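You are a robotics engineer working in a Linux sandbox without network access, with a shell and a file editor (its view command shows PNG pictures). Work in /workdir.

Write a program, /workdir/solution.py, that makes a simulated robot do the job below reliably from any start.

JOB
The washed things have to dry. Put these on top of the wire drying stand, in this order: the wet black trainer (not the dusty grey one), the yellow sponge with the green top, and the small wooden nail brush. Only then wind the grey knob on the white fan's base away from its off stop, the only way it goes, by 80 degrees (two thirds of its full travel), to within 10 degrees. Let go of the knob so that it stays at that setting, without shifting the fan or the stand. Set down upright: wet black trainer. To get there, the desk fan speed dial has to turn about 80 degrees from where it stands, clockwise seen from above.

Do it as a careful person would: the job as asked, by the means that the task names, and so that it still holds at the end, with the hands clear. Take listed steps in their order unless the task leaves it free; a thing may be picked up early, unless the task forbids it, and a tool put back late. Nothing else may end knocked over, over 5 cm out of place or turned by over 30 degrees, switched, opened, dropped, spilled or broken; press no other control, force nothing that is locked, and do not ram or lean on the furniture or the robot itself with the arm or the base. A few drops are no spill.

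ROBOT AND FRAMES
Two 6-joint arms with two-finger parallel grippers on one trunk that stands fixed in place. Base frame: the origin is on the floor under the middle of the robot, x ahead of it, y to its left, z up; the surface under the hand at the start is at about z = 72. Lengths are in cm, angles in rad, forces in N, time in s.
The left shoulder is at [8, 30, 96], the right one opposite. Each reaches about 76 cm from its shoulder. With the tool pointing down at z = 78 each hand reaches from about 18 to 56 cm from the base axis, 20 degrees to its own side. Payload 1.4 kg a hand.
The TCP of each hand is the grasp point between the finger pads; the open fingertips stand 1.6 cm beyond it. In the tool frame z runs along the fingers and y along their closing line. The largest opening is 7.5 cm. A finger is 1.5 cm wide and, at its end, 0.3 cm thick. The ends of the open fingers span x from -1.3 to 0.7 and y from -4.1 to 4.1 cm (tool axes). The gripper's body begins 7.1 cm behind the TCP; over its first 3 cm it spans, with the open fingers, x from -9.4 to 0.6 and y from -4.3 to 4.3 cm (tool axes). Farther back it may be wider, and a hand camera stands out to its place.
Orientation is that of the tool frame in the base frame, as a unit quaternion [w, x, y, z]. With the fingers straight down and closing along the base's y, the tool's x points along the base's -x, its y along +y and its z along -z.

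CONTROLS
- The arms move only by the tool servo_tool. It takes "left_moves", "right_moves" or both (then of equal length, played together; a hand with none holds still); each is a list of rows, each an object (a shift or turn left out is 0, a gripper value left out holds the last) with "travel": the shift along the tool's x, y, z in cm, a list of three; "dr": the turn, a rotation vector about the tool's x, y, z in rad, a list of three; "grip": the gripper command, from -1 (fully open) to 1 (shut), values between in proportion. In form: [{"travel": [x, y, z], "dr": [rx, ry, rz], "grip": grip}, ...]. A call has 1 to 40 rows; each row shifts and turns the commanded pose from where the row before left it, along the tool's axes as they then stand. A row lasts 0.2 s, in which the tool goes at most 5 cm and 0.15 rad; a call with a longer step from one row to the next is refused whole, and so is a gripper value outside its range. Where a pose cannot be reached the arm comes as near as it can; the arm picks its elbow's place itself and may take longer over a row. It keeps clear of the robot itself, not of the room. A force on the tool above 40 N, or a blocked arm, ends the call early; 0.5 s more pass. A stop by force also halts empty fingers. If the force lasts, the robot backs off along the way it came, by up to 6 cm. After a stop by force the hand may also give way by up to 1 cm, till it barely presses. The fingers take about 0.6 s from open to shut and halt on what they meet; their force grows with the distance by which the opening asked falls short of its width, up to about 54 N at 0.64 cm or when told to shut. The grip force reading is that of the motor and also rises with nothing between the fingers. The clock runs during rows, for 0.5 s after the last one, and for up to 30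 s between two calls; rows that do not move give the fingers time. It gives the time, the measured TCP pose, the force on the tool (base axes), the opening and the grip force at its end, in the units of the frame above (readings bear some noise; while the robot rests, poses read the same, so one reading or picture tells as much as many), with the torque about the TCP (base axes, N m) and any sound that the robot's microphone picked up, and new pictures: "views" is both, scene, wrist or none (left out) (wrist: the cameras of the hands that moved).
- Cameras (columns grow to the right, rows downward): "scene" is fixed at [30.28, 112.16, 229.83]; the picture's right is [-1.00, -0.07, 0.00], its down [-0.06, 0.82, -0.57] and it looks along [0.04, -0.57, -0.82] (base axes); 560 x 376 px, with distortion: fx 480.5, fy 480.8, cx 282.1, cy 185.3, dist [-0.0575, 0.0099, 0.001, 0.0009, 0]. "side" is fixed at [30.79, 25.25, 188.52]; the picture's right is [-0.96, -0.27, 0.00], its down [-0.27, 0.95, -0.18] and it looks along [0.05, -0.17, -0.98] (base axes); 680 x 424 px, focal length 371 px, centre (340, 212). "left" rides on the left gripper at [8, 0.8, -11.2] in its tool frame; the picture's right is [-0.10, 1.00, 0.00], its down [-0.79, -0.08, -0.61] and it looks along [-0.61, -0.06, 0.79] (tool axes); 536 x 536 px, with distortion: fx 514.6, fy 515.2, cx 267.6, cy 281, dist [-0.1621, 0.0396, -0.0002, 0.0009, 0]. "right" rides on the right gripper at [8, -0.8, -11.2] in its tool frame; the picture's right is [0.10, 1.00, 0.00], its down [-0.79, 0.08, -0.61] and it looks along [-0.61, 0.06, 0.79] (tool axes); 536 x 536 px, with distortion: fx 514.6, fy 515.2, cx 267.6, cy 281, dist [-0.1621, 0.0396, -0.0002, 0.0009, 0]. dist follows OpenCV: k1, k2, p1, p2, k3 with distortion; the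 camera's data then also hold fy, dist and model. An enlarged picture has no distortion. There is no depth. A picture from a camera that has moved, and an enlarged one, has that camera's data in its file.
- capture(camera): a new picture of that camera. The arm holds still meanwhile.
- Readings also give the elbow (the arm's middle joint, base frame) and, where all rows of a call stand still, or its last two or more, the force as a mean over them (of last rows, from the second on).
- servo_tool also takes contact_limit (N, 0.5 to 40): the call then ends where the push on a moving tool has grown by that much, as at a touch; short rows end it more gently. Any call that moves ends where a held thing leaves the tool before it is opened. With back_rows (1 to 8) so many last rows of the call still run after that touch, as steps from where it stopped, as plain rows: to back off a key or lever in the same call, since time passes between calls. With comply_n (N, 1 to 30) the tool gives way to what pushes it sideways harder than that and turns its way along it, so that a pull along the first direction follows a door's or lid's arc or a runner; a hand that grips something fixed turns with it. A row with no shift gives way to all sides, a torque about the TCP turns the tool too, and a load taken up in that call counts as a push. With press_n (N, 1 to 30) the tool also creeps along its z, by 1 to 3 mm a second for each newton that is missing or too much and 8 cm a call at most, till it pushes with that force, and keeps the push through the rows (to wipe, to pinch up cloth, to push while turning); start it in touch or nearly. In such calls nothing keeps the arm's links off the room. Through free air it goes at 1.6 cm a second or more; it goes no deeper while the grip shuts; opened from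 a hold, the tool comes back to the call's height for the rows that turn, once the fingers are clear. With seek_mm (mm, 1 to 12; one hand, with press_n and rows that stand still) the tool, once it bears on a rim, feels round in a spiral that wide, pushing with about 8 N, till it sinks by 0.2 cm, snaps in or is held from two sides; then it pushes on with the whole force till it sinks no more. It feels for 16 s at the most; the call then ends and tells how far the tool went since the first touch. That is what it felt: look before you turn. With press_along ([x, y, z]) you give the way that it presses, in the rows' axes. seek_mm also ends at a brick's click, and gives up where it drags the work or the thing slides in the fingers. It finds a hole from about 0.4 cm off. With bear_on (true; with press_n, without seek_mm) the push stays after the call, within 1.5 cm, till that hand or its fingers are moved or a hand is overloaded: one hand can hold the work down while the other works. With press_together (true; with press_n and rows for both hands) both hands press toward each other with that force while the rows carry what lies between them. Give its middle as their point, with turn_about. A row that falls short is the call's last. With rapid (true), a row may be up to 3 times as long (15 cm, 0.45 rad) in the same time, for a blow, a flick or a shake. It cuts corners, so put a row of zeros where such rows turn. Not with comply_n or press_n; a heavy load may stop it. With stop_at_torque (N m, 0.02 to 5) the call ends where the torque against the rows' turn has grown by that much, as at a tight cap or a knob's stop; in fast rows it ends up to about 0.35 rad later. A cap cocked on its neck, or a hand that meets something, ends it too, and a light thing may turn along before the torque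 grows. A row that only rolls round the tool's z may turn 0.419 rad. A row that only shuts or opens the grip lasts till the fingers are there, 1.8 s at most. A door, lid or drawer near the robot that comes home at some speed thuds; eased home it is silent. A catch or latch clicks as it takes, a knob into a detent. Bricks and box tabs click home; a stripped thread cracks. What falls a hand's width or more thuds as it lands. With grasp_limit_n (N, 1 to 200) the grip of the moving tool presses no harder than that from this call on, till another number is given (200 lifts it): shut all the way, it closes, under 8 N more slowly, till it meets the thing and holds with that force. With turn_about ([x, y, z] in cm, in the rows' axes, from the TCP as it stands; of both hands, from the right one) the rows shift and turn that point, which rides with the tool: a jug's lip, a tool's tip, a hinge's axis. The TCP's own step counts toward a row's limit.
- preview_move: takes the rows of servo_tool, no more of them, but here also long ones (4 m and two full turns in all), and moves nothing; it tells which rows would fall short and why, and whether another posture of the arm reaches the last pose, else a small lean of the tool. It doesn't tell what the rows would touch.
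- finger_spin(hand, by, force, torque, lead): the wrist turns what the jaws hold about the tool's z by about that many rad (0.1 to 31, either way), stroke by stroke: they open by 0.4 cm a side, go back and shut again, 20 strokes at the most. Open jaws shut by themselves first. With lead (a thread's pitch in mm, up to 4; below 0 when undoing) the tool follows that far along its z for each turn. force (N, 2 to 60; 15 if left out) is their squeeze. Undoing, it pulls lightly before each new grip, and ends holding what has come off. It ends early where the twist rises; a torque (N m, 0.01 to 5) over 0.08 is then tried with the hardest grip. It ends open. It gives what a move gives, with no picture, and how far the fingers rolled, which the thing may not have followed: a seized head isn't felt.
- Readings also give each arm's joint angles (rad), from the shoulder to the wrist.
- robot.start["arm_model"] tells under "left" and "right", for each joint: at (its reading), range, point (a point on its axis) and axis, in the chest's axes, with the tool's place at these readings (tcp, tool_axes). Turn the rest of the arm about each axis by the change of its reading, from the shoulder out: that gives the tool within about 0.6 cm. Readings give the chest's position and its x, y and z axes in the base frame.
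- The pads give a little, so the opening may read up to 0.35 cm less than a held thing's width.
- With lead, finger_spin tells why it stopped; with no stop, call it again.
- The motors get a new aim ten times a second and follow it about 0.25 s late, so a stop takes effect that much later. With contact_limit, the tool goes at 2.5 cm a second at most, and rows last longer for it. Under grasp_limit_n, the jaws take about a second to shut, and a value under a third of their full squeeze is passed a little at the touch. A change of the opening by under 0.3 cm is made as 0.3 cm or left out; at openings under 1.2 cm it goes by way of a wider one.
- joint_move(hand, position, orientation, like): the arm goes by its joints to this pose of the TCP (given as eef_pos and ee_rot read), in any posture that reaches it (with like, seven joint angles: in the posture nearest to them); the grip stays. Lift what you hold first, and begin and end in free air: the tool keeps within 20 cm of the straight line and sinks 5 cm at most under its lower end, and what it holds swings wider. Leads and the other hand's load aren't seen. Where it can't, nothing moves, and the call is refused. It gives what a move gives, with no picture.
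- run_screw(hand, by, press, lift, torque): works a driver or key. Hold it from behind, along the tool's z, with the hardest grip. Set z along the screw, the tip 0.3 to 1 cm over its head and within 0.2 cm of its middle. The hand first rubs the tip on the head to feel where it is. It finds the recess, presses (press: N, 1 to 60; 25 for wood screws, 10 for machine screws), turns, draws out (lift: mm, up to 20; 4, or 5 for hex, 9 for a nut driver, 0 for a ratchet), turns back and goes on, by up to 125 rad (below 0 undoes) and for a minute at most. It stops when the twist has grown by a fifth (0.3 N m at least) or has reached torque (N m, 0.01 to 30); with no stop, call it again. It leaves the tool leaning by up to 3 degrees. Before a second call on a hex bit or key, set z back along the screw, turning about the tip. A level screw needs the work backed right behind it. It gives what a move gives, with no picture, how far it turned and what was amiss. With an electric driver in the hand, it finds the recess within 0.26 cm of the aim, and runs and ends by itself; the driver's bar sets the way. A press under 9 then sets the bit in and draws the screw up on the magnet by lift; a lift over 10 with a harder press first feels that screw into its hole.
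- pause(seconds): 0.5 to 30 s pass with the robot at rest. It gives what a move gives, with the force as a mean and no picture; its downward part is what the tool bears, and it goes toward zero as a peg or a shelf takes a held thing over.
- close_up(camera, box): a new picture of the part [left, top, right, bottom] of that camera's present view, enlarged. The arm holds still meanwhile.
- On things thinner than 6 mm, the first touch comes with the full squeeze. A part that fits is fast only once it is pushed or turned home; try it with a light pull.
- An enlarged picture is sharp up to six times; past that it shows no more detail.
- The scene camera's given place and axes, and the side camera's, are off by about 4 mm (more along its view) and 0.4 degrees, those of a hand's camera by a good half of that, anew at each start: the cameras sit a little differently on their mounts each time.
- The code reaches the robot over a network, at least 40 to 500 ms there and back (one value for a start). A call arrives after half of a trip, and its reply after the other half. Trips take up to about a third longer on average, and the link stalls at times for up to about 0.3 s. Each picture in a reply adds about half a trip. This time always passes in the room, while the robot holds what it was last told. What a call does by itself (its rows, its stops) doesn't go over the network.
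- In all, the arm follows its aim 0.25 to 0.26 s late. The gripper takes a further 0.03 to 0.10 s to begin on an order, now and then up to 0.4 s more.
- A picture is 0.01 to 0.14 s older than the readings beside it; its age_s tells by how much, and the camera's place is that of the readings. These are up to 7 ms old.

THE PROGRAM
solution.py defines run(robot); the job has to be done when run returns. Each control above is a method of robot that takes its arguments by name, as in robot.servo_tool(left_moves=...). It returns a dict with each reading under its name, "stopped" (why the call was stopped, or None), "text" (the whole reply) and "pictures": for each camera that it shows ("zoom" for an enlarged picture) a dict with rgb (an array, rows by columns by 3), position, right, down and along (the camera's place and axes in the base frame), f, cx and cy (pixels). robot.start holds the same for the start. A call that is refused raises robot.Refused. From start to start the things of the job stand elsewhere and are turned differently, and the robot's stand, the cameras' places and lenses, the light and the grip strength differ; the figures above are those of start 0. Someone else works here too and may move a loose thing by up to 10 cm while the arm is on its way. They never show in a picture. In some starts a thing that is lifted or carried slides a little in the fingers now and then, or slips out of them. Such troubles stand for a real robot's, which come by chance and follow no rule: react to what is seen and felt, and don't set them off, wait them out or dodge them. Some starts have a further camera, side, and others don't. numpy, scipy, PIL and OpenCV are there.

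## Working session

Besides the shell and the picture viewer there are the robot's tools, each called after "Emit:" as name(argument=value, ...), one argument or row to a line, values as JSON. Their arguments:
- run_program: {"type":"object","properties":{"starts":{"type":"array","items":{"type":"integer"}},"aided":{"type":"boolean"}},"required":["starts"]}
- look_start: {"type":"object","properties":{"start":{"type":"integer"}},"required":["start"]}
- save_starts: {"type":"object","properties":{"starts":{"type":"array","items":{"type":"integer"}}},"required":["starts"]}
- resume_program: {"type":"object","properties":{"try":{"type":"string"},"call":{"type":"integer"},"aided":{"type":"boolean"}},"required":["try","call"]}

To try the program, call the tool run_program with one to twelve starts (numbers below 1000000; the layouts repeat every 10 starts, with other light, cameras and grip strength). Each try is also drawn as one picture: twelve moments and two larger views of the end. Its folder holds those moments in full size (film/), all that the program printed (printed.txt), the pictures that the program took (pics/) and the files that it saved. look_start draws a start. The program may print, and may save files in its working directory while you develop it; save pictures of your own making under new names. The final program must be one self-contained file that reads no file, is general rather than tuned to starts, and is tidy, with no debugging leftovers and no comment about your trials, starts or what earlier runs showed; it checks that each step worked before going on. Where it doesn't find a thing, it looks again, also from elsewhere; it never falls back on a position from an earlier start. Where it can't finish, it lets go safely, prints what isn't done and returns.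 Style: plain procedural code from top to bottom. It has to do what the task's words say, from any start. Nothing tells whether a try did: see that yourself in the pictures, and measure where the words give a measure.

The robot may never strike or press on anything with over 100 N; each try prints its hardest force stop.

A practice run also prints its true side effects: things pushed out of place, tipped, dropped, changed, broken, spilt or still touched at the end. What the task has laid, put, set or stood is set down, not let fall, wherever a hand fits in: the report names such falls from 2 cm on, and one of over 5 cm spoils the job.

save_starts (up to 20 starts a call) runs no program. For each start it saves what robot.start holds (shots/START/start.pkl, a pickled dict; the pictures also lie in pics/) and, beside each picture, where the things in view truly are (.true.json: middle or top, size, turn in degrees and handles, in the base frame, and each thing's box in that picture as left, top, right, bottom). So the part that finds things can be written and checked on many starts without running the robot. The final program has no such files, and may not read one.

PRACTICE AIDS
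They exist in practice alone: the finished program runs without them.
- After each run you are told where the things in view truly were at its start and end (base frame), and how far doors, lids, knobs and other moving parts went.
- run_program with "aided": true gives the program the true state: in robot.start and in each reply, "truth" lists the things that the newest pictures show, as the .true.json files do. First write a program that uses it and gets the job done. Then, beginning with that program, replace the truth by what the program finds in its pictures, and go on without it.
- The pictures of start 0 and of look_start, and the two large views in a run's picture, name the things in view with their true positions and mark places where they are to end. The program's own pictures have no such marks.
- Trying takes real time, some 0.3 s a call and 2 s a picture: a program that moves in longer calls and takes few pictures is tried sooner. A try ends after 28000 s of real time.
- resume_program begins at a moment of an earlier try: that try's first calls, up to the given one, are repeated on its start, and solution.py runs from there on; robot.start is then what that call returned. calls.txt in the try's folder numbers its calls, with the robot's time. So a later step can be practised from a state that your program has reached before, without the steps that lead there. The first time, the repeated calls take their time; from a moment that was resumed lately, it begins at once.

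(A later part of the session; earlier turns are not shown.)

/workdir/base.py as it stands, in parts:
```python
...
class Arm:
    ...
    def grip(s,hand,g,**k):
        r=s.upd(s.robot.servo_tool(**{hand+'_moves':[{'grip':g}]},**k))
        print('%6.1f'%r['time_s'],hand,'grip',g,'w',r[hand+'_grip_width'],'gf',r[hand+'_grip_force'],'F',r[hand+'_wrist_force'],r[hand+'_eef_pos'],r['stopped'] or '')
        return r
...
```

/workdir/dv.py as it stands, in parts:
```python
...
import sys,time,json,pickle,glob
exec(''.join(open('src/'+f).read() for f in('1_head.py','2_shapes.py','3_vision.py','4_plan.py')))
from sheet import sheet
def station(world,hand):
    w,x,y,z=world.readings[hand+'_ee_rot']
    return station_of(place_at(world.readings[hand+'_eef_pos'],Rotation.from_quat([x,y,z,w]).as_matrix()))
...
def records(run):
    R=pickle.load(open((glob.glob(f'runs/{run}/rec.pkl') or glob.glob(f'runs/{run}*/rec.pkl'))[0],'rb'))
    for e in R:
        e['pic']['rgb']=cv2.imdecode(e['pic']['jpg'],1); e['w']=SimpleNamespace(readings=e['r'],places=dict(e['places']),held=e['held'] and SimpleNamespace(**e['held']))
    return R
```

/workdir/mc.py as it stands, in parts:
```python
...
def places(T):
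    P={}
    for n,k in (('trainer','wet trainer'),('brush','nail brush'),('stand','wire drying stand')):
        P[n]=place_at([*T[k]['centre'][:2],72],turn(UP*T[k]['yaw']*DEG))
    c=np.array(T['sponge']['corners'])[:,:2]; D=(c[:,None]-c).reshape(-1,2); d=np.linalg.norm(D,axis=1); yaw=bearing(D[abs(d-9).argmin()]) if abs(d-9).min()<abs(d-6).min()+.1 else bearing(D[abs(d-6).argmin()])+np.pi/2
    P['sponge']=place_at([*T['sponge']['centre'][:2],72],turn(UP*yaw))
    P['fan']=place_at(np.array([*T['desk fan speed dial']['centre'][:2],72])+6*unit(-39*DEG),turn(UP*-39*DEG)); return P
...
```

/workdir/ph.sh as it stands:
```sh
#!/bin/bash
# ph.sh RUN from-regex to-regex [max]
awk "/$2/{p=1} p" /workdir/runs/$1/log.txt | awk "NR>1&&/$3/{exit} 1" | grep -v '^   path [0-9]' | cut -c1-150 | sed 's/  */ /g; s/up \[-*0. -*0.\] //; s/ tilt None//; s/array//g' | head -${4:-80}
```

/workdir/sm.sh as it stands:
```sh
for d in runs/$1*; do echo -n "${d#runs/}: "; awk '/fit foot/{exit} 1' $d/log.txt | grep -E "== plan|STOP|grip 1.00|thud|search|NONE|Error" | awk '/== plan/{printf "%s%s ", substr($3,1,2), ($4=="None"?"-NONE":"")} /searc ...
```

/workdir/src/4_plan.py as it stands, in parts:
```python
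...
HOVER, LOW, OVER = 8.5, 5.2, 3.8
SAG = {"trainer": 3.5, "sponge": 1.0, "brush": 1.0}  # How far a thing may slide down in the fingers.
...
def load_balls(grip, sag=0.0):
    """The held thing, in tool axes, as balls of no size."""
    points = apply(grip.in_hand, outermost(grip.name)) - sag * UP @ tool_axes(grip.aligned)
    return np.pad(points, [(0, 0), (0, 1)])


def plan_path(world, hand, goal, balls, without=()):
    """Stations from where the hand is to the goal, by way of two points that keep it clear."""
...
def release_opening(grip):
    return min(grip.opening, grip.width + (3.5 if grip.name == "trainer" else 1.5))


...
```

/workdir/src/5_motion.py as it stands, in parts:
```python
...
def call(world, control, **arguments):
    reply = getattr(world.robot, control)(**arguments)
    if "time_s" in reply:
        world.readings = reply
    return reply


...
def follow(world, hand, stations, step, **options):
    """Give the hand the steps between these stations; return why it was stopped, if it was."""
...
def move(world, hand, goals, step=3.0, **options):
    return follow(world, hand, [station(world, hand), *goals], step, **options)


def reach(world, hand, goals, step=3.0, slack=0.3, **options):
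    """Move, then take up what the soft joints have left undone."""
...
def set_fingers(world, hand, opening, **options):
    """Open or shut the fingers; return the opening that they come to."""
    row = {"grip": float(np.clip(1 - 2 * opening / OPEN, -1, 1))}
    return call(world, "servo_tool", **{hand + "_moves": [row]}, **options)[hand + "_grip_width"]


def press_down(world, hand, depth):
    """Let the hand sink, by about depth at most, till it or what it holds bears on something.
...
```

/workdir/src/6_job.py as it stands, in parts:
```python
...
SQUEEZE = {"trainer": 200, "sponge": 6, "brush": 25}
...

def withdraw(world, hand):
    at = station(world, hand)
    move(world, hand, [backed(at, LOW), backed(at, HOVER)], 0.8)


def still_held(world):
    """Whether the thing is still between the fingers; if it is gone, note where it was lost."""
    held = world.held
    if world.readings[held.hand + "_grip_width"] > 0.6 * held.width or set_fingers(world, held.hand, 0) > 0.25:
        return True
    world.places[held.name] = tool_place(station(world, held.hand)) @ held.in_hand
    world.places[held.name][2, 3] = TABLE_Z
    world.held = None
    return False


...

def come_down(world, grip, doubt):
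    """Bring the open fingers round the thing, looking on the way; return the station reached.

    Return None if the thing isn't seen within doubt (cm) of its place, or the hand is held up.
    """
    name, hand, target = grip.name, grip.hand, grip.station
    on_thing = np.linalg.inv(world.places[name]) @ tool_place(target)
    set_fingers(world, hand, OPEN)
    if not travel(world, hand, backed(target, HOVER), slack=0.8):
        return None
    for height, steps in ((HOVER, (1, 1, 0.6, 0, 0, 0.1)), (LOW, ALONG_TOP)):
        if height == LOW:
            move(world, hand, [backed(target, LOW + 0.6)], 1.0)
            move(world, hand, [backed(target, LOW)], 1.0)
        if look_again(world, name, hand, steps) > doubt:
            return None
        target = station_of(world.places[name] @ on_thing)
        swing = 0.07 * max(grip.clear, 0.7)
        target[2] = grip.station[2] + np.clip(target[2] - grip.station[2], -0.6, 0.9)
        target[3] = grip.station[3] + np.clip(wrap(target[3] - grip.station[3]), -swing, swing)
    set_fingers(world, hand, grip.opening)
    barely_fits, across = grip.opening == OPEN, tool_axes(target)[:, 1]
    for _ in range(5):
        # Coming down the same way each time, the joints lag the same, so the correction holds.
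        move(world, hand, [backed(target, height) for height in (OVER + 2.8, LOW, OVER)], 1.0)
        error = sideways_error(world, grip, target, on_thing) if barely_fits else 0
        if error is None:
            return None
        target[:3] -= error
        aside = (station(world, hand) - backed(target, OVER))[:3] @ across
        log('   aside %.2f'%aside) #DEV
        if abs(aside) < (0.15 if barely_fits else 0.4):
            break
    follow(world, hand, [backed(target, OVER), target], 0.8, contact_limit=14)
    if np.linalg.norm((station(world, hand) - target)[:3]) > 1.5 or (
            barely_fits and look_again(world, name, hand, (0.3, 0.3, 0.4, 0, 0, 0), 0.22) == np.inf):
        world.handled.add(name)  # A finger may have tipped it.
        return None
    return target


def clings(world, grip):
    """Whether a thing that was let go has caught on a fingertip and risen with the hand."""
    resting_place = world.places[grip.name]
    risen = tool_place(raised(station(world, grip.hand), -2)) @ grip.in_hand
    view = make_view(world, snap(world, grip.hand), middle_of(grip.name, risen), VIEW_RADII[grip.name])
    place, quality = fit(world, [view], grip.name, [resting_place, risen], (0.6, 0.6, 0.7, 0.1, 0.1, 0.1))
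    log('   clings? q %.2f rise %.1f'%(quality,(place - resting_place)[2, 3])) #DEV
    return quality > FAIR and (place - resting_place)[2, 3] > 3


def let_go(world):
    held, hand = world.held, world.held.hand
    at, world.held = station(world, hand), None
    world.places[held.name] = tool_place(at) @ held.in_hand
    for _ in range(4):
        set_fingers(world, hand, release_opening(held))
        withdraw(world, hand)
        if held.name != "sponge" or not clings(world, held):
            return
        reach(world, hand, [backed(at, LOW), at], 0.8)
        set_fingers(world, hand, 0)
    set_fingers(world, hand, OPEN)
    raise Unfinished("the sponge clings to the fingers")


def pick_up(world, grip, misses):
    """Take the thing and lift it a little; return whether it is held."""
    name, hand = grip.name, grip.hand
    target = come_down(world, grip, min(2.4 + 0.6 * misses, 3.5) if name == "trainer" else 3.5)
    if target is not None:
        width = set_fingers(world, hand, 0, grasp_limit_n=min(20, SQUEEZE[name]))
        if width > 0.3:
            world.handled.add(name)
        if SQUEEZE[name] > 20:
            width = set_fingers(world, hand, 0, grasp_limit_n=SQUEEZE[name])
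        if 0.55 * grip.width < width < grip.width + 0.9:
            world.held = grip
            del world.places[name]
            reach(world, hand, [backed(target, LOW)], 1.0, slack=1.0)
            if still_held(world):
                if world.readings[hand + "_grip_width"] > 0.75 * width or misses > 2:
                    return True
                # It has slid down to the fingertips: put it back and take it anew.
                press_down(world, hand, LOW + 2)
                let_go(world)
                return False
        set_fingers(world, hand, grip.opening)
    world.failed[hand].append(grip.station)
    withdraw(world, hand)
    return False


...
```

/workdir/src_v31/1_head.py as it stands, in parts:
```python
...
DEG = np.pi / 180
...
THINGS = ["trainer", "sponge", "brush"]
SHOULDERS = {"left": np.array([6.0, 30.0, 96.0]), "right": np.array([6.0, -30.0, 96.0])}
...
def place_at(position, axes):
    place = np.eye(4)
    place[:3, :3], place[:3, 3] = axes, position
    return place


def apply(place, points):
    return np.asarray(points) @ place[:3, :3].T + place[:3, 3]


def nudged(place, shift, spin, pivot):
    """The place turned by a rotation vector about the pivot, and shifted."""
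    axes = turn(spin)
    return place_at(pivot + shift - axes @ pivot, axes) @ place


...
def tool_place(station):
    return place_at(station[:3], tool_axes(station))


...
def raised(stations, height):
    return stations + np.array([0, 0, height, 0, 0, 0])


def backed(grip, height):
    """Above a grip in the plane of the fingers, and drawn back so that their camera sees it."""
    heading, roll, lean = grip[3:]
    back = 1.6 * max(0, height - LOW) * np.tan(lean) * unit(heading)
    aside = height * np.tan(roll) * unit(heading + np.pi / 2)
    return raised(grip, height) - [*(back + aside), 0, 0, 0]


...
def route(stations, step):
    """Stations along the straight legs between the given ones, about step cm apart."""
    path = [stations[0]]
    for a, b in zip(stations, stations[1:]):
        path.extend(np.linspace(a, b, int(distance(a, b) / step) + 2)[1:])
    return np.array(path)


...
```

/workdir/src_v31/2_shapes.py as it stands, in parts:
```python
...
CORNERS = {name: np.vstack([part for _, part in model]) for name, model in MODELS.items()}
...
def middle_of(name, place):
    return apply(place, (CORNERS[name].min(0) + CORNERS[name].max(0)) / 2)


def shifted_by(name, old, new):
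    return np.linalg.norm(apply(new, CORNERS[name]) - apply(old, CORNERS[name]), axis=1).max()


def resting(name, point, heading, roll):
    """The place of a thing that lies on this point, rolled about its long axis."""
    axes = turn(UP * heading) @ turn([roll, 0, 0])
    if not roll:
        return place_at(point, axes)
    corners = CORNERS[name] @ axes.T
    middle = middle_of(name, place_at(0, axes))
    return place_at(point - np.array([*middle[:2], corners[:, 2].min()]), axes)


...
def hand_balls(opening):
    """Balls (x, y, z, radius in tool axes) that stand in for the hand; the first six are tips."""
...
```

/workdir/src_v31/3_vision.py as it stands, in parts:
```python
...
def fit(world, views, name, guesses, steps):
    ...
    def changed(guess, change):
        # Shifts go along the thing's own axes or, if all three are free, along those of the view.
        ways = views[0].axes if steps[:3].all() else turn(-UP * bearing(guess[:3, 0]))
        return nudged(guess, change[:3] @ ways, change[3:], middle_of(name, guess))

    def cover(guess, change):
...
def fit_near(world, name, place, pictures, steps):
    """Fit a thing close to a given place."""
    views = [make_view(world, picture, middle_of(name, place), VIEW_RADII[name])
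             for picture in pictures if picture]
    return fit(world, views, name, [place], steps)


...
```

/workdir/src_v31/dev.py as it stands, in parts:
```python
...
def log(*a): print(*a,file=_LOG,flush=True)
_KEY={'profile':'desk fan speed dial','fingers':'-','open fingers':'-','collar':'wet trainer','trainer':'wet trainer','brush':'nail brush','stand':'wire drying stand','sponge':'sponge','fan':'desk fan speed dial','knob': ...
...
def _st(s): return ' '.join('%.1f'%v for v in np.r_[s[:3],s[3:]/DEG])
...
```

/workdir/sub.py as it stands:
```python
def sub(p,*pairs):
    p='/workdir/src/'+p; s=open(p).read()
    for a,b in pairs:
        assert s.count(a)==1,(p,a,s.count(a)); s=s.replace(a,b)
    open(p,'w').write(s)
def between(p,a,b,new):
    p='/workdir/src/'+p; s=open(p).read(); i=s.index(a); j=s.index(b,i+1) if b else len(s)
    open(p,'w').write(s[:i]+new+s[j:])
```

```bash
cd /workdir && python3 - <<'E'
from sub import *
between('6_job.py','def withdraw','def still_held','''def withdraw(world, grip, opening):
    """Open the fingers and lift them off a thing. The sponge may catch on a tip: shutting frees it."""
    hand = grip.hand
    for _ in range(3):
        set_fingers(world, hand, opening)
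        at = station(world, hand)
        move(world, hand, [backed(at, 4.4)], 0.8)
        if grip.name != "sponge" or set_fingers(world, hand, 0, grasp_limit_n=SQUEEZE["sponge"]) < 0.3:
            break
        press_down(world, hand, LOW)
    set_fingers(world, hand, opening)
    move(world, hand, [backed(at, LOW), backed(at, HOVER)], 0.8)


''')
between('6_job.py','def clings','def pick_up','''def let_go(world):
    held, world.held = world.held, None
    world.places[held.name] = tool_place(station(world, held.hand)) @ held.in_hand
    withdraw(world, held, release_opening(held))


''')
sub('6_job.py',('''        set_fingers(world, hand, grip.opening)
    world.failed[hand].append(grip.station)
    withdraw(world, hand)
''','''    world.failed[hand].append(grip.station)
    withdraw(world, grip, max(grip.opening, world.readings[hand + "_grip_width"]))
'''),
('''    follow(world, hand, [backed(target, OVER), target], 0.8, contact_limit=14)
    if np.linalg.norm((station(world, hand) - target)[:3]) > 1.5 or (
''','''    stopped = follow(world, hand, [backed(target, OVER), target], 0.8, contact_limit=14)
    if not stopped and station(world, hand)[2] > target[2] + 0.3:
        reach(world, hand, [target], 0.8, slack=0.4, contact_limit=14)
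    log('   target',_st(target)) #DEV
    if np.linalg.norm((station(world, hand) - target)[:3]) > 1.5 or (
'''))
E
cat > t28.py <<'E'
# tilt refit of the trainer from the fixed cameras
exec(open('dv.py').read())
import re
for d in sorted(sum([glob.glob('runs/%s*/log.txt'%a) for a in sys.argv[1:]],[])):
    L=open(d).read(); R=records(d.split('/')[1])
    for i in [int(a) for a in re.findall(r'fit trainer #(\d+) q',L)][:3]:
        e=R[i]; w=e['w']
        if e['camera'] in SHOULDERS or R[i-1]['key']!='zoom' or e['T']['wet trainer']['centre'][2]>85: continue
        o=[]
        for pics in ([R[i-1]['pic'],e['pic']],[R[i-1]['pic']]):
            P,q=fit_near(w,'trainer',w.places['trainer'],pics,(1.5,1.5,0,0,0,.15))
            Q,r=fit_near(w,'trainer',P,pics,(1.5,1.5,0,.1,.1,.15))
            o.append('q %.2f -> %.2f pitch %3.0f roll %3.0f collar %s'%(q,r,Q[2,0]/DEG,Q[2,1]/DEG,(apply(Q,[-5.7,0,5.8])-apply(P,[-5.7,0,5.8])).round(1)))
        print(d[5:17],i,e['T']['wet trainer']['tilt'],' | '.join(o))
E
python3 - <<'E'
from sub import *
sub('3_vision.py',('''        return nudged(guess, change[:3] @ ways, change[3:], middle_of(name, guess))
''','''        place = nudged(guess, change[:3] @ ways, change[3:], middle_of(name, guess))
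        if steps[3] and not steps[2]:  # Tilted, it still rests on the same surface.
            place[2, 3] += lowest(name, guess) - lowest(name, place)
        return place
'''))
sub('2_shapes.py',('''def shifted_by(''','''def lowest(name, place):
    return apply(place, CORNERS[name])[:, 2].min()


def shifted_by('''),('''    corners = CORNERS[name] @ axes.T
    middle = middle_of(name, place_at(0, axes))
    return place_at(point - np.array([*middle[:2], corners[:, 2].min()]), axes)
''','''    rolled = place_at(0, axes)
    return place_at(point - np.array([*middle_of(name, rolled)[:2], lowest(name, rolled)]), axes)
'''))
E
export OMP_NUM_THREADS=1 OPENBLAS_NUM_THREADS=1; python3 t28.py 038
```

```text
038_start104 3 0 q 0.58 -> 0.61 pitch   1 roll   5 collar [ 0.2 -0.1  0.3] | q 0.48 -> 0.49 pitch   0 roll   6 collar [ 0.5 -0.1  0.4]
038_start107 3 0 q 0.67 -> 0.72 pitch -10 roll  -0 collar [-0.3  0.1  2.1] | q 0.71 -> 0.74 pitch  -4 roll   1 collar [0.3 0.1 0.9]
038_start111 3 0 q 0.54 -> 0.55 pitch  -0 roll  -0 collar [ 0.1 -0.1  0.1] | q 0.41 -> 0.42 pitch  -1 roll  -2 collar [ 0.2 -0.   0.3]
038_start112 3 0 q 0.61 -> 0.60 pitch  -7 roll  -2 collar [ 0.2 -0.4  1.7] | q 0.44 -> 0.45 pitch   0 roll  -4 collar [0.1 0.1 0.3]
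038_start113 3 0 q 0.72 -> 0.73 pitch  -5 roll  -4 collar [-0.  -0.   1.2] | q 0.74 -> 0.77 pitch  -9 roll  -5 collar [ 0.8 -0.2  2.2]
038_start114 3 0 q 0.67 -> 0.68 pitch  -3 roll   1 collar [ 0.1 -0.   0.7] | q 0.73 -> 0.73 pitch  -0 roll  -0 collar [0.1 0.  0. ]
038_start114 9 12 q 0.69 -> 0.73 pitch -15 roll   0 collar [1.5 1.1 3.6] | q 0.74 -> 0.75 pitch  -4 roll  -0 collar [0.2 0.2 0.8]
038_start114 14 12 q 0.68 -> 0.73 pitch -14 roll   0 collar [1.2 0.9 3.4] | q 0.73 -> 0.73 pitch  -3 roll  -1 collar [0.2 0.2 0.7]
038_start115 3 0 q 0.79 -> 0.81 pitch  -7 roll  -2 collar [-0.9 -0.2  1.6] | q 0.78 -> 0.80 pitch  -7 roll   1 collar [-0.   0.7  1.4]
038_start116 3 0 q 0.78 -> 0.78 pitch  -1 roll   0 collar [-0.1  0.1  0.1] | q 0.81 -> 0.81 pitch   0 roll  -1 collar [-0.1  0.   0.1]
038_start118 3 0 q 0.68 -> 0.69 pitch   0 roll   3 collar [ 0.1 -0.   0.2] | q 0.60 -> 0.63 pitch   4 roll  13 collar [0.9 0.3 0.8]
038_start119 3 0 q 0.67 -> 0.69 pitch  -9 roll  -7 collar [-0.  -0.5  2.3] | q 0.60 -> 0.63 pitch  -8 roll  -6 collar [ 0.9 -0.2  2. ]
```

```bash
cd /workdir && python3 - <<'E'
from sub import *
sub('3_vision.py',('''        place = nudged(guess, change[:3] @ ways, change[3:], middle_of(name, guess))
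        if steps[3] and not steps[2]:  # Tilted, it still rests on the same surface.
            place[2, 3] += lowest(name, guess) - lowest(name, place)
        return place
''','''        return nudged(guess, change[:3] @ ways, change[3:], middle_of(name, guess))
'''))
sub('2_shapes.py',('''def lowest(name, place):
    return apply(place, CORNERS[name])[:, 2].min()


''',''),('''    rolled = place_at(0, axes)
    return place_at(point - np.array([*middle_of(name, rolled)[:2], lowest(name, rolled)]), axes)
''','''    corners = CORNERS[name] @ axes.T
    middle = middle_of(name, place_at(0, axes))
    return place_at(point - np.array([*middle[:2], corners[:, 2].min()]), axes)
'''))
sub('6_job.py',('def come_down(world, grip, doubt):','def come_down(world, grip, misses):'),
('''    Return None if the thing isn't seen within doubt (cm) of its place, or the hand is held up.
''','''    Return None if the thing isn't seen near its place, or the hand is held up. After misses the
    hand's camera is trusted further, since a thing that fell may rest on another one.
'''),
('''    on_thing = np.linalg.inv(world.places[name]) @ tool_place(target)
''','''    on_thing = np.linalg.inv(world.places[name]) @ tool_place(target)
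    doubt = min(misses, 3) + (2.4 if name == "trainer" else 3.5)
    rise = 0.9 + min(misses, 3) * (name == "trainer")
'''),
('-0.6, 0.9)','-0.6, rise)'),
('come_down(world, grip, min(2.4 + 0.6 * misses, 3.5) if name == "trainer" else 3.5)','come_down(world, grip, misses)'))
E
cat > x_slip.py <<'E'
# emulate one slip-out: thing and share of the carry chosen by the network delay / start picture
_set_on_stand=set_on_stand; _SL={}
def set_on_stand(world,spot):
    held=world.held
    if not _SL:
        rng=np.random.default_rng(int(world.robot.start['pictures']['scene']['rgb'].sum())); _SL.update(name=SLIP or THINGS[rng.integers(3)],share=rng.uniform(.1,.9),done=False)
    if held.name==_SL['name'] and not _SL['done']:
        _SL['done']=True; hand=held.hand
        balls=np.vstack([hand_balls(world.readings[hand+'_grip_width']),load_balls(held,SAG[held.name])])
        path=route([station(world,hand),*plan_path(world,hand,raised(spot.station,SAG[held.name]+3.7),balls)],2.0)
        move(world,hand,list(path[1:max(2,int(len(path)*_SL['share']))]),2.5)
        set_fingers(world,hand,held.width+1.5); call(world,'pause',seconds=1); set_fingers(world,hand,0)
        t=_T[_KEY[held.name]]; print('SLIP',held.name,'%.2f'%_SL['share'],_st(station(world,hand)),'->',t['centre'],t.get('tilt',''),t.get('top_z',''))
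        log('SLIP')
        if not still_held(world): return False
    return _set_on_stand(world,spot)
def set_knob(world,by): pass
SLIP=None
E
./build.sh dev
```

```text
1391 solution.py
```

Emit:
run_program(
  starts=[113,114,120,121,122,123,124,125,126,127],
  aided=true,
)

```text
start 113: the program ran to its end; ended at 299 s after 147 calls; force stops 0; side effects: none; picture: runs/041_start113/film.png
truly, at the start (base frame, cm): wet trainer middle [49.3, 30.1, 77.5], turned 180.0 degrees; wire drying stand top [58.8, 0.8, 84.8], turned -180.0 degrees; sponge middle [33.5, -22.6, 73.6]; nail brush middle [28.6, 0.5, 73.7], turned 42.0 degrees; desk fan speed dial middle [61.3, -28.2, 76.7], turned to 0.0 degrees (shut 0.0, open 120.0); desk fan vanes middle [63.5, -30.0, 98.5], turned to -0.6 degrees (shut 0.0, open 180.0); desk fan middle [66.7, -32.6, 91.9], turned -129.0 degrees; wire drying stand middle [58.8, 0.8, 78.4], turned -180.0 degrees
truly, at the end (base frame, cm): wet trainer middle [52.8, 7.7, 90.3], turned 156.0 degrees; wire drying stand top [58.8, 0.8, 84.8], turned -180.0 degrees; sponge middle [62.6, -6.1, 86.4]; nail brush middle [49.3, -5.0, 86.5], turned 11.0 degrees; desk fan speed dial middle [61.3, -28.1, 76.7], turned to 78.7 degrees (shut 0.0, open 120.0); desk fan vanes middle [63.5, -29.9, 98.5], turned to 95378.1 degrees (shut 0.0, open 180.0)
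truly, parts that move: desk fan speed dial turns from 0 (shut) to 120 (open) degrees: 0 at the start, 0 to 78.7 on the way, 78.7 at the end; desk fan vanes turns from 0 (shut) to 180 (open) degrees: -0.6 at the start, -0.6 to 95378.1 on the way, 95378.1 at the end
Done: trainer, sponge and brush are on the stand, and the knob is set.

start 114: the program ran to its end; ended at 355 s after 165 calls; force stops 0; side effects: none; picture: runs/041_start114/film.png
truly, at the start (base frame, cm): wet trainer middle [32.7, 36.1, 77.5], turned 26.0 degrees; wire drying stand top [53.4, -0.4, 84.8], turned 166.0 degrees; sponge middle [29.0, -14.1, 73.6]; nail brush middle [27.9, 9.2, 73.7], turned -127.0 degrees; desk fan speed dial middle [56.3, -33.2, 76.7], turned to 0.0 degrees (shut 0.0, open 120.0); desk fan vanes middle [58.5, -35.0, 98.5], turned to -0.6 degrees (shut 0.0, open 180.0); desk fan middle [61.7, -37.6, 91.9], turned -129.0 degrees; wire drying stand middle [53.4, -0.4, 78.4], turned 166.0 degrees; desk fan cord middle [76.3, -47.8, 73.2]
truly, at the end (base frame, cm): wet trainer middle [56.0, 6.9, 90.3], turned -18.0 degrees; wire drying stand top [53.4, -0.4, 84.8], turned 166.0 degrees; sponge middle [59.9, -7.4, 86.4]; nail brush middle [46.9, -4.0, 86.5], turned 157.0 degrees; desk fan speed dial middle [56.3, -33.1, 76.7], turned to 79.4 degrees (shut 0.0, open 120.0); desk fan vanes middle [58.5, -34.9, 98.5], turned to 102091.1 degrees (shut 0.0, open 180.0); desk fan middle [61.7, -37.6, 91.9], turned -129.0 degrees
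truly, parts that move: desk fan speed dial turns from 0 (shut) to 120 (open) degrees: 0 at the start, 0 to 79.4 on the way, 79.4 at the end; desk fan vanes turns from 0 (shut) to 180 (open) degrees: -0.6 at the start, -0.6 to 102091 on the way, 102091 at the end
Done: trainer, sponge and brush are on the stand, and the knob is set.

start 120: the program ran to its end; ended at 331 s after 158 calls; force stops 1, the hardest at 44 N; side effects: none; picture: runs/041_start120/film.png
truly, at the start (base frame, cm): wet trainer middle [39.6, 39.9, 77.5], turned -78.0 degrees; wire drying stand top [57.4, 5.8, 84.8], turned -154.0 degrees; sponge middle [38.1, -32.7, 73.6]; nail brush middle [31.5, 12.0, 73.7], turned 63.0 degrees; desk fan speed dial middle [61.3, -28.2, 76.7], turned to 0.0 degrees (shut 0.0, open 120.0); desk fan vanes middle [63.5, -30.0, 98.5], turned to -0.6 degrees (shut 0.0, open 180.0); desk fan middle [66.7, -32.6, 91.9], turned -129.0 degrees; wire drying stand middle [57.4, 5.8, 78.4], turned -154.0 degrees
truly, at the end (base frame, cm): wet trainer middle [60.5, 7.8, 90.3], turned -34.0 degrees; wire drying stand top [57.4, 5.8, 84.8], turned -153.0 degrees; sponge middle [53.7, -3.6, 86.4]; nail brush middle [44.8, 5.5, 86.5], turned 134.0 degrees; desk fan speed dial middle [61.3, -28.2, 76.7], turned to 79.0 degrees (shut 0.0, open 120.0); desk fan vanes middle [63.5, -30.0, 98.5], turned to 104665.1 degrees (shut 0.0, open 180.0)
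truly, parts that move: desk fan speed dial turns from 0 (shut) to 120 (open) degrees: 0 at the start, 0 to 79 on the way, 79 at the end; desk fan vanes turns from 0 (shut) to 180 (open) degrees: -0.6 at the start, -0.6 to 104665 on the way, 104665 at the end
Done: trainer, sponge and brush are on the stand, and the knob is set.

start 121: the program ran to its end; ended at 302 s after 147 calls; force stops 0; side effects: none; picture: runs/041_start121/film.png
truly, at the start (base frame, cm): wet trainer middle [33.0, 32.4, 77.5], turned -66.0 degrees; wire drying stand top [58.2, 3.7, 84.8], turned -93.0 degrees; sponge middle [34.2, -17.0, 73.6]; nail brush middle [38.3, 10.6, 73.7], turned 118.0 degrees; desk fan speed dial middle [61.3, -28.2, 76.7], turned to 0.0 degrees (shut 0.0, open 120.0); desk fan vanes middle [63.5, -30.0, 98.5], turned to -0.6 degrees (shut 0.0, open 180.0); desk fan middle [66.7, -32.6, 91.9], turned -129.0 degrees; wire drying stand middle [58.2, 3.7, 78.4], turned -93.0 degrees
truly, at the end (base frame, cm): wet trainer middle [58.6, 11.6, 90.3], turned -31.0 degrees; wire drying stand top [58.2, 3.7, 84.8], turned -93.0 degrees; sponge middle [54.9, -4.9, 86.4]; nail brush middle [52.4, 4.3, 86.5], turned 155.0 degrees; desk fan speed dial middle [61.3, -28.2, 76.7], turned to 78.7 degrees (shut 0.0, open 120.0); desk fan vanes middle [63.5, -30.0, 98.5], turned to 91541.7 degrees (shut 0.0, open 180.0)
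truly, parts that move: desk fan speed dial turns from 0 (shut) to 120 (open) degrees: 0 at the start, 0 to 78.7 on the way, 78.7 at the end; desk fan vanes turns from 0 (shut) to 180 (open) degrees: -0.6 at the start, -0.6 to 91541.7 on the way, 91541.7 at the end
Done: trainer, sponge and brush are on the stand, and the knob is set.

start 122: the program ran to its end; ended at 424 s after 170 calls; force stops 0; side effects: nail brush tipped; picture: runs/041_start122/film.png
truly, at the start (base frame, cm): wet trainer middle [42.0, 41.7, 77.5], turned -95.0 degrees; wire drying stand top [60.4, 4.9, 84.8], turned -96.0 degrees; sponge middle [46.3, -22.0, 73.6]; nail brush middle [35.2, 1.8, 73.7], turned 12.0 degrees; desk fan speed dial middle [66.3, -28.2, 76.7], turned to 0.0 degrees (shut 0.0, open 120.0); desk fan vanes middle [68.5, -30.0, 98.5], turned to -0.6 degrees (shut 0.0, open 180.0); desk fan middle [71.7, -32.6, 91.9], turned -129.0 degrees; wire drying stand middle [60.4, 4.9, 78.4], turned -96.0 degrees
truly, at the end (base frame, cm): wet trainer middle [60.6, 10.9, 90.3], turned -42.0 degrees; wire drying stand top [60.4, 4.9, 84.8], turned -96.0 degrees; sponge middle [66.1, -6.2, 86.4]; nail brush middle [52.9, -4.0, 86.5], turned -69.0 degrees; desk fan speed dial middle [66.3, -28.1, 76.7], turned to 79.0 degrees (shut 0.0, open 120.0)
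truly, parts that move: desk fan speed dial turns from 0 (shut) to 120 (open) degrees: 0 at the start, 0 to 79 on the way, 79 at the end; desk fan vanes turns from 0 (shut) to 180 (open) degrees: -0.6 at the start, -0.6 to 74249.3 on the way, 74249.3 at the end
Done: trainer, sponge and brush are on the stand, and the knob is set.

start 123: the program ran to its end; ended at 332 s after 161 calls; force stops 0; side effects: none; picture: runs/041_start123/film.png
truly, at the start (base frame, cm): wet trainer middle [49.3, 30.1, 77.5], turned 180.0 degrees; wire drying stand top [58.8, 0.8, 84.8], turned -180.0 degrees; sponge middle [33.5, -22.6, 73.6]; nail brush middle [28.6, 0.5, 73.7], turned 42.0 degrees; desk fan speed dial middle [61.3, -28.2, 76.7], turned to 0.0 degrees (shut 0.0, open 120.0); desk fan vanes middle [63.5, -30.0, 98.5], turned to -0.6 degrees (shut 0.0, open 180.0); desk fan middle [66.7, -32.6, 91.9], turned -129.0 degrees; wire drying stand middle [58.8, 0.8, 78.4], turned -180.0 degrees
truly, at the end (base frame, cm): wet trainer middle [53.5, 6.9, 90.3], turned 155.0 degrees; wire drying stand top [58.8, 0.8, 84.8], turned -180.0 degrees; sponge middle [63.6, -6.6, 86.4]; nail brush middle [48.8, -5.7, 86.5], turned 62.0 degrees; desk fan speed dial middle [61.3, -28.2, 76.7], turned to 78.6 degrees (shut 0.0, open 120.0); desk fan vanes middle [63.5, -30.0, 98.5], turned to 105573.5 degrees (shut 0.0, open 180.0)
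truly, parts that move: desk fan speed dial turns from 0 (shut) to 120 (open) degrees: 0 at the start, 0 to 78.6 on the way, 78.6 at the end; desk fan vanes turns from 0 (shut) to 180 (open) degrees: -0.6 at the start, -0.6 to 105574 on the way, 105574 at the end
Done: trainer, sponge and brush are on the stand, and the knob is set.

start 124: the program ran to its end; ended at 313 s after 140 calls; force stops 0; side effects: none; picture: runs/041_start124/film.png
truly, at the start (base frame, cm): wet trainer middle [32.7, 36.1, 77.5], turned 26.0 degrees; wire drying stand top [53.4, -0.4, 84.8], turned 166.0 degrees; sponge middle [29.0, -14.1, 73.6]; nail brush middle [27.9, 9.2, 73.7], turned -127.0 degrees; desk fan speed dial middle [56.3, -33.2, 76.7], turned to 0.0 degrees (shut 0.0, open 120.0); desk fan vanes middle [58.5, -35.0, 98.5], turned to -0.6 degrees (shut 0.0, open 180.0); desk fan middle [61.7, -37.6, 91.9], turned -129.0 degrees; wire drying stand middle [53.4, -0.4, 78.4], turned 166.0 degrees; desk fan cord middle [76.3, -47.8, 73.2]
truly, at the end (base frame, cm): wet trainer middle [51.6, 7.2, 90.3], turned -27.0 degrees; wire drying stand top [53.4, -0.4, 84.8], turned 166.0 degrees; sponge middle [59.1, -9.1, 86.4]; nail brush middle [45.8, -5.1, 86.5], turned 130.0 degrees; desk fan speed dial middle [56.3, -33.1, 76.7], turned to 78.7 degrees (shut 0.0, open 120.0); desk fan vanes middle [58.5, -34.9, 98.5], turned to 99113.2 degrees (shut 0.0, open 180.0); desk fan middle [61.7, -37.6, 91.9], turned -129.0 degrees
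truly, parts that move: desk fan speed dial turns from 0 (shut) to 120 (open) degrees: 0 at the start, 0 to 78.7 on the way, 78.7 at the end; desk fan vanes turns from 0 (shut) to 180 (open) degrees: -0.6 at the start, -0.6 to 99113.2 on the way, 99113.2 at the end
Done: trainer, sponge and brush are on the stand, and the knob is set.

start 125: the program ran to its end; ended at 372 s after 167 calls; force stops 0; side effects: none; picture: runs/041_start125/film.png
truly, at the start (base frame, cm): wet trainer middle [51.5, 33.1, 77.5], turned -178.0 degrees; wire drying stand top [53.1, 4.3, 84.8], turned -80.0 degrees; sponge middle [38.5, -26.2, 73.6]; nail brush middle [29.2, 6.0, 73.7], turned 65.0 degrees; desk fan speed dial middle [61.3, -28.2, 76.7], turned to 0.0 degrees (shut 0.0, open 120.0); desk fan vanes middle [63.5, -30.0, 98.5], turned to -0.6 degrees (shut 0.0, open 180.0); desk fan middle [66.7, -32.6, 91.9], turned -129.0 degrees; wire drying stand middle [53.1, 4.3, 78.4], turned -80.0 degrees
truly, at the end (base frame, cm): wet trainer middle [52.4, 7.7, 90.3], turned 158.0 degrees; wire drying stand top [53.1, 4.3, 84.8], turned -80.0 degrees; sponge middle [48.3, -2.9, 86.4]; nail brush middle [56.6, -4.5, 86.5], turned 35.0 degrees; desk fan speed dial middle [61.3, -28.2, 76.7], turned to 79.0 degrees (shut 0.0, open 120.0); desk fan vanes middle [63.5, -30.0, 98.5], turned to 111780.8 degrees (shut 0.0, open 180.0)
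truly, parts that move: desk fan speed dial turns from 0 (shut) to 120 (open) degrees: 0 at the start, 0 to 79 on the way, 79 at the end; desk fan vanes turns from 0 (shut) to 180 (open) degrees: -0.6 at the start, -0.6 to 111781 on the way, 111781 at the end
Done: trainer, sponge and brush are on the stand, and the knob is set.

start 126: the program ran to its end; ended at 355 s after 146 calls; force stops 0; side effects: none; picture: runs/041_start126/film.png
truly, at the start (base frame, cm): wet trainer middle [53.0, 39.5, 77.5], turned 133.0 degrees; wire drying stand top [49.1, 2.7, 84.8], turned 91.0 degrees; sponge middle [29.5, -24.0, 73.6]; nail brush middle [29.2, 13.4, 73.7], turned -105.0 degrees; desk fan speed dial middle [61.3, -28.2, 76.7], turned to 0.0 degrees (shut 0.0, open 120.0); desk fan vanes middle [63.5, -30.0, 98.5], turned to -0.6 degrees (shut 0.0, open 180.0); desk fan middle [66.7, -32.6, 91.9], turned -129.0 degrees; wire drying stand middle [49.1, 2.7, 78.4], turned 91.0 degrees
truly, at the end (base frame, cm): wet trainer middle [50.1, 10.2, 90.3], turned -157.0 degrees; wire drying stand top [49.1, 2.7, 84.8], turned 91.0 degrees; sponge middle [56.2, -2.2, 86.4]; nail brush middle [42.2, -2.4, 86.5], turned -31.0 degrees; desk fan speed dial middle [61.3, -28.2, 76.7], turned to 79.8 degrees (shut 0.0, open 120.0); desk fan vanes middle [63.5, -30.0, 98.5], turned to 117281.0 degrees (shut 0.0, open 180.0)
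truly, parts that move: desk fan speed dial turns from 0 (shut) to 120 (open) degrees: 0 at the start, 0 to 79.8 on the way, 79.8 at the end; desk fan vanes turns from 0 (shut) to 180 (open) degrees: -0.6 at the start, -0.6 to 117281 on the way, 117281 at the end
Done: trainer, sponge and brush are on the stand, and the knob is set.

start 127: the program ran to its end; ended at 358 s after 150 calls; force stops 0; side effects: none; picture: runs/041_start127/film.png
truly, at the start (base frame, cm): wet trainer middle [43.2, 36.4, 77.5], turned 170.0 degrees; wire drying stand top [58.0, 5.5, 84.8], turned 83.0 degrees; sponge middle [44.2, -23.5, 73.6]; nail brush middle [36.4, 16.0, 73.7], turned 152.0 degrees; desk fan speed dial middle [66.3, -28.2, 76.7], turned to 0.0 degrees (shut 0.0, open 120.0); desk fan vanes middle [68.5, -30.0, 98.5], turned to -0.6 degrees (shut 0.0, open 180.0); wire drying stand middle [58.0, 5.5, 78.4], turned 83.0 degrees; desk fan middle [71.7, -32.6, 91.9], turned -129.0 degrees
truly, at the end (base frame, cm): wet trainer middle [56.7, 15.4, 90.3], turned 160.0 degrees; wire drying stand top [58.0, 5.5, 84.8], turned 83.0 degrees; sponge middle [61.2, -1.9, 86.4]; nail brush middle [53.1, 6.2, 86.5], turned -154.0 degrees; desk fan speed dial middle [66.3, -28.1, 76.7], turned to 78.7 degrees (shut 0.0, open 120.0)
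truly, parts that move: desk fan speed dial turns from 0 (shut) to 120 (open) degrees: 0 at the start, 0 to 78.7 on the way, 78.7 at the end; desk fan vanes turns from 0 (shut) to 180 (open) degrees: -0.6 at the start, -0.6 to 74804.8 on the way, 74804.8 at the end
Done: trainer, sponge and brush are on the stand, and the knob is set.
```

```bash
cd /workdir; ./sm.sh 041; ./ph.sh 041_start122 "== plan brush" "fit foot" 70; grep -B5 -A4 STOP runs/041_start120/log.txt | cut -c1-150| sed 's/  */ /g'
```

```text
041_start113: sf.77 ss.86 st.72 ss.69 sb.54 tr (0.72) (0.71) sp (5.57) (0.0) br (3.58) (3.56) |-2.1/0.0|76.1/78.7
041_start114: sf.88 ss.88 st.66 ss.78 sb.77 tr (0.58) (0.54) (0.54) (0.54) (0.54) sp (5.38) (0.0) br sb.80 br (3.68) (3.68) |-1.9/0.0|77.5/79.4
041_start120: sf.88 ss.87 st.76 ss.71 sb.85 tr st.76 tr (0.87) (0.83) sp (5.34) (0.0) br (5.36) STOP (3.66) |0.4/0.0|77.3/79.0
041_start121: sf.82 ss.91 st.71 ss.82 sb.84 tr STOP (0.55) (0.51) (0.51) (0.51) (0.51) sp (5.33) (0.0) br (3.73) (3.72) |-0.9/0.0|75.9/78.7
041_start122: sf.88 ss.83 st.67 ss.77 sb.67 tr (1.39) (0.8) sp (4.99) (0.0) br (3.55) (3.55) LEFT STOP (0.0) sb.65 br (3.57) (3.55) |0.5/0.0|78.5/79.0
041_start123: sf.86 ss.92 st.78 ss.82 sb.66 tr st.78 tr (0.71) (0.71) sp (5.5) (0.0) br (3.56) (3.56) |-1.9/0.0|75.6/78.6
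041_start124: sf.82 ss.78 st.68 ss.73 sb.65 tr (1.12) (0.9) sp (5.27) (0.03) br (3.56) (3.56) |-1.4/0.0|77.1/78.7
041_start125: sf.85 ss.78 st.71 ss.77 sb.80 tr st.71 tr (0.65) (0.65) sp (5.28) (0.0) br (3.57) (3.53) |-1.5/0.0|77.2/79.0
041_start126: sf.79 ss.78 st.70 ss.55 sb.78 tr (0.66) (0.66) sp (5.61) (0.0) br STOP (3.74) (3.72) |-1.1/0.0|77.6/79.8
041_start127: sf.75 ss.79 st.57 ss.62 sb.76 tr (0.7) (0.7) sp (5.11) (0.0) br (3.55) (3.55) |-0.8/0.0|76.2/78.7
== plan brush ('right', '35.1 0.7 74.3 10.9 0.0 28.0', '4.4', '->', '53.6 -2.8 87.1 32.1 0.0 28.0', '15.4')
 181.9 r n1 grip -1.00 21.1 -32.9 100.0 -10.5 0.2 16.0 w 7.5 F [1 1 1] 
 186.5 r n15 31.6 0.2 83.0 11.5 0.2 27.6 w 7.5 F [-1 -2 2] 
 187.6 r n1 32.2 0.3 82.7 11.0 0.0 27.7 w 7.5 F [-3 -3 0] 
 fit brush #20 q 0.97 moved 0.9 err [-0.4 -0.3 -0.1 -1.5] tilt 0
 189.9 r n4 34.5 1.5 80.2 10.3 0.1 28.4 w 7.5 F [-2 -2 2] 
 191.0 r n1 34.8 1.5 79.5 10.2 0.2 28.3 w 7.5 F [-4 -4 0] 
 fit brush #21 q 0.97 moved 0.1 err [-0.4 -0.2 -0.1 -1.3] tilt 0
 193.4 r n1 grip -0.65 35.1 1.7 79.5 10.5 0.3 28.7 w 6.3 F [0 1 1] 
 195.5 r n6 34.9 1.4 78.2 10.4 0.0 28.0 w 6.3 F [-1 1 2] 
 aside -0.15
 197.8 r n5 34.8 1.5 74.6 10.4 0.1 28.1 w 6.3 F [ 0 -2 2] 
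 198.8 r n1 34.7 1.3 74.0 10.5 -0.5 27.6 w 6.3 F [-1 -1 2] 
 target 34.8 1.6 74.2 10.7 0.0 28.0
 201.8 r n1 grip 1.00 34.7 1.4 74.0 11.0 -0.2 27.6 w 3.55 F [-2 -2 2] 
 202.9 r n1 grip 1.00 34.7 1.4 74.0 10.9 -0.2 27.6 w 3.55 F [-2 -2 1] 
 truth nail brush [34.9, 1.4, 77.6] 12.0 2 
 205.0 r n6 34.4 1.1 78.1 10.9 -1.3 26.4 w 3.55 F [-1 0 -2] 
 truth nail brush [35.4, 2.0, 79.1] 11.0 0 
 206.2 r n2 34.9 1.7 79.5 10.7 0.1 28.0 w 3.55 F [ 2 2 -3] 
 truth nail brush [38.7, -3.0, 73.7] 18.0 180 
 210.6 r n15 38.2 0.7 87.1 17.7 0.4 28.4 w 0.0 F [-1 -2 0] STOP stopped in row 5 (right hand): the held thing left the tool; the commanded 
 211.6 r n1 grip 1.00 38.2 0.7 87.1 17.7 0.4 28.4 w 0.0 F [-1 0 0] 
 216.0 r n15 20.9 -33.2 99.9 -10.3 -0.1 14.7 w 0.0 F [-1 2 -5] 
 search brush #23 q 0.65 (([38.9, -3.7, 72. ]), ([0., 0., 1.])) err [ 0.2 -0.7 0. -1.8] tilt 180
== plan brush ('left', '37.5 -4.1 74.3 16.2 0.0 35.0', '3.6', '->', '52.3 -1.2 87.1 -65.5 0.0 35.0', '14.6')
 245.4 l n1 grip -1.00 20.6 33.1 100.4 10.1 0.1 15.1 w 7.5 F [ 1 0 -1] 
 250.1 l n16 34.0 -5.0 83.1 16.0 -0.3 34.6 w 7.5 F [-3 7 0] 
 fit brush #24 q 0.58 moved 2.1 err [-0.4 0.8 -1. 1.7] tilt 180
 252.9 l n5 36.1 -3.3 79.8 19.7 0.0 35.1 w 7.5 F [-1 1 0] 
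 254.1 l n2 37.1 -2.7 79.0 19.9 -0.5 35.5 w 7.5 F [0 0 2] 
 fit brush #25 q 0.56 moved 0.3 err [-0.2 0.7 -1. 2.5] tilt 180
 256.2 l n1 grip -0.65 37.2 -2.7 78.9 20.0 -0.6 35.6 w 6.21 F [ 0 -1 1] 
 258.7 l n8 37.0 -2.8 77.7 20.5 -0.0 35.2 w 6.21 F [-1 1 2] 
 aside 0.02
 261.0 l n5 37.0 -2.9 73.8 20.5 0.3 35.1 w 6.21 F [-2 1 3] 
 target 37.1 -2.8 73.7 20.5 0.0 35.0
 truth nail brush [38.7, -2.7, 73.7] 17.0 180 
 263.8 l n1 grip 1.00 37.0 -2.8 73.6 20.5 0.3 35.1 w 3.57 F [-1 0 1] 
 265.4 l n1 grip 1.00 37.0 -2.8 73.6 20.5 0.3 35.1 w 3.55 F [-1 0 1] 
 truth nail brush [38.2, -2.1, 77.3] 17.0 178 
 267.4 l n6 36.6 -2.1 77.4 20.4 2.1 34.7 w 3.55 F [ 0 1 -3] 
 truth nail brush [38.6, -2.8, 79.0] 17.0 180 
 268.7 l n2 37.0 -2.8 79.0 20.4 0.0 34.8 w 3.55 F [-1 0 -2] 
 truth nail brush [52.9, -4.1, 93.6] -68.0 176 
 275.3 l n20 52.3 -1.1 93.0 -65.0 -0.0 36.2 w 3.55 F [-12 4 -3] 
 truth nail brush [53.1, -4.1, 92.7] -69.0 176 
 276.6 l n2 52.4 -1.2 92.2 -65.8 -0.0 35.4 w 3.55 F [ 1 -1 1] 
 fit stand #27 q 0.78 moved 0.4 err [-0.1 -0.6 0. -0.3] tilt 0
 truth nail brush [53.2, -4.1, 86.6] -69.0 176 
 282.7 l n20 PRESS 52.5 -1.3 86.1 -65.8 0.0 35.4 w 3.55 F [ 5 -3 2] 
 truth nail brush [53.5, -4.4, 86.6] -69.0 176 
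 285.2 l n8 PRESS 52.8 -1.6 86.0 -65.8 0.5 36.3 w 3.55 F [ 2 -1 4] 
 286.2 l n1 52.8 -1.6 86.0 -65.8 0.5 36.3 w 3.55 F [-1 0 2] 
 287.3 l n1 52.8 -1.5 86.0 -65.9 0.4 36.3 w 3.55 F [-6 2 0] 
 truth nail brush [53.2, -4.2, 86.6] -69.0 176 
 288.3 l n1 52.5 -1.4 86.0 -65.9 -0.0 35.7 w 3.55 F [-6 3 -1] 
 truth nail brush [53.1, -4.2, 86.7] -69.0 177 
 289.3 l n1 52.4 -1.3 86.1 -65.9 -0.3 35.3 w 3.55 F [-5 2 -2] 
 truth nail brush [52.9, -4.0, 86.8] -69.0 177 
 290.4 l n1 52.2 -1.1 86.3 -65.8 -0.7 34.7 w 3.55 F [-6 2 -3] 
 truth nail brush [52.9, -4.0, 86.5] -69.0 180 
 291.6 l n1 grip -0.36 52.3 -1.3 86.4 -66.0 -0.4 34.8 w 5.06 F [-2 2 -2] 
 293.7 l n6 52.4 -1.2 90.0 -65.9 -0.9 34.4 w 5.06 F [ 0 -1 -3] 
 294.7 l n1 grip -0.36 52.4 -1.3 90.0 -65.9 -0.9 34.4 w 5.06 F [ 1 0 -2] 
 297.4 l n9 51.1 1.9 95.7 -65.7 0.8 35.7 w 5.06 F [ 6 -4 1] 
 fit brush #28 q 0.25 moved 1.6 err [-0.8 2.8 0. 5.5] tilt 180
 303.1 l n16 21.4 33.5 100.7 9.6 -0.0 15.3 w 5.06 F [ 1 -2 2] 
 fit brush #30 q 0.63 moved 2.0 err [ 0.1 -0.3 0. -0.1] tilt 180
 fit trainer #32 q 0.72 up [ 0. -0.] moved 0.3 err [-1.1 -0.6 0. 2.5] tilt 0
 195.1 l n2 31.4 12.2 74.3 -119.4 13.0 21.1 w 6.21 F [-8 5 21] 
 196.0 l n1 31.4 12.2 74.3 -119.4 13.2 21.1 w 6.22 F [-6 6 30] 
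 196.9 l n1 31.2 12.2 74.0 -119.4 12.8 21.1 w 6.22 F [-7 6 37] 
 target 31.9 11.8 73.9 -120.3 15.0 21.0
 truth nail brush [30.9, 12.4, 73.7] 63.0 0 
 198.1 l n1 grip 1.00 30.4 12.7 74.2 -118.7 10.2 21.3 w 5.36 F [1 1 4] STOP stopped in row 1 (left hand): the force on the tool passed its limit at 44
 truth nail brush [30.6, 12.5, 73.7] 64.0 0 
 199.9 l n1 grip 1.00 30.9 12.5 74.1 -118.6 11.6 21.4 w 3.66 F [1 1 4] 
 truth nail brush [30.4, 12.5, 78.1] 62.0 3 
 201.7 l n6 30.7 12.4 78.6 -120.4 14.8 21.1 w 3.66 F [ 3 -1 -5] 
```

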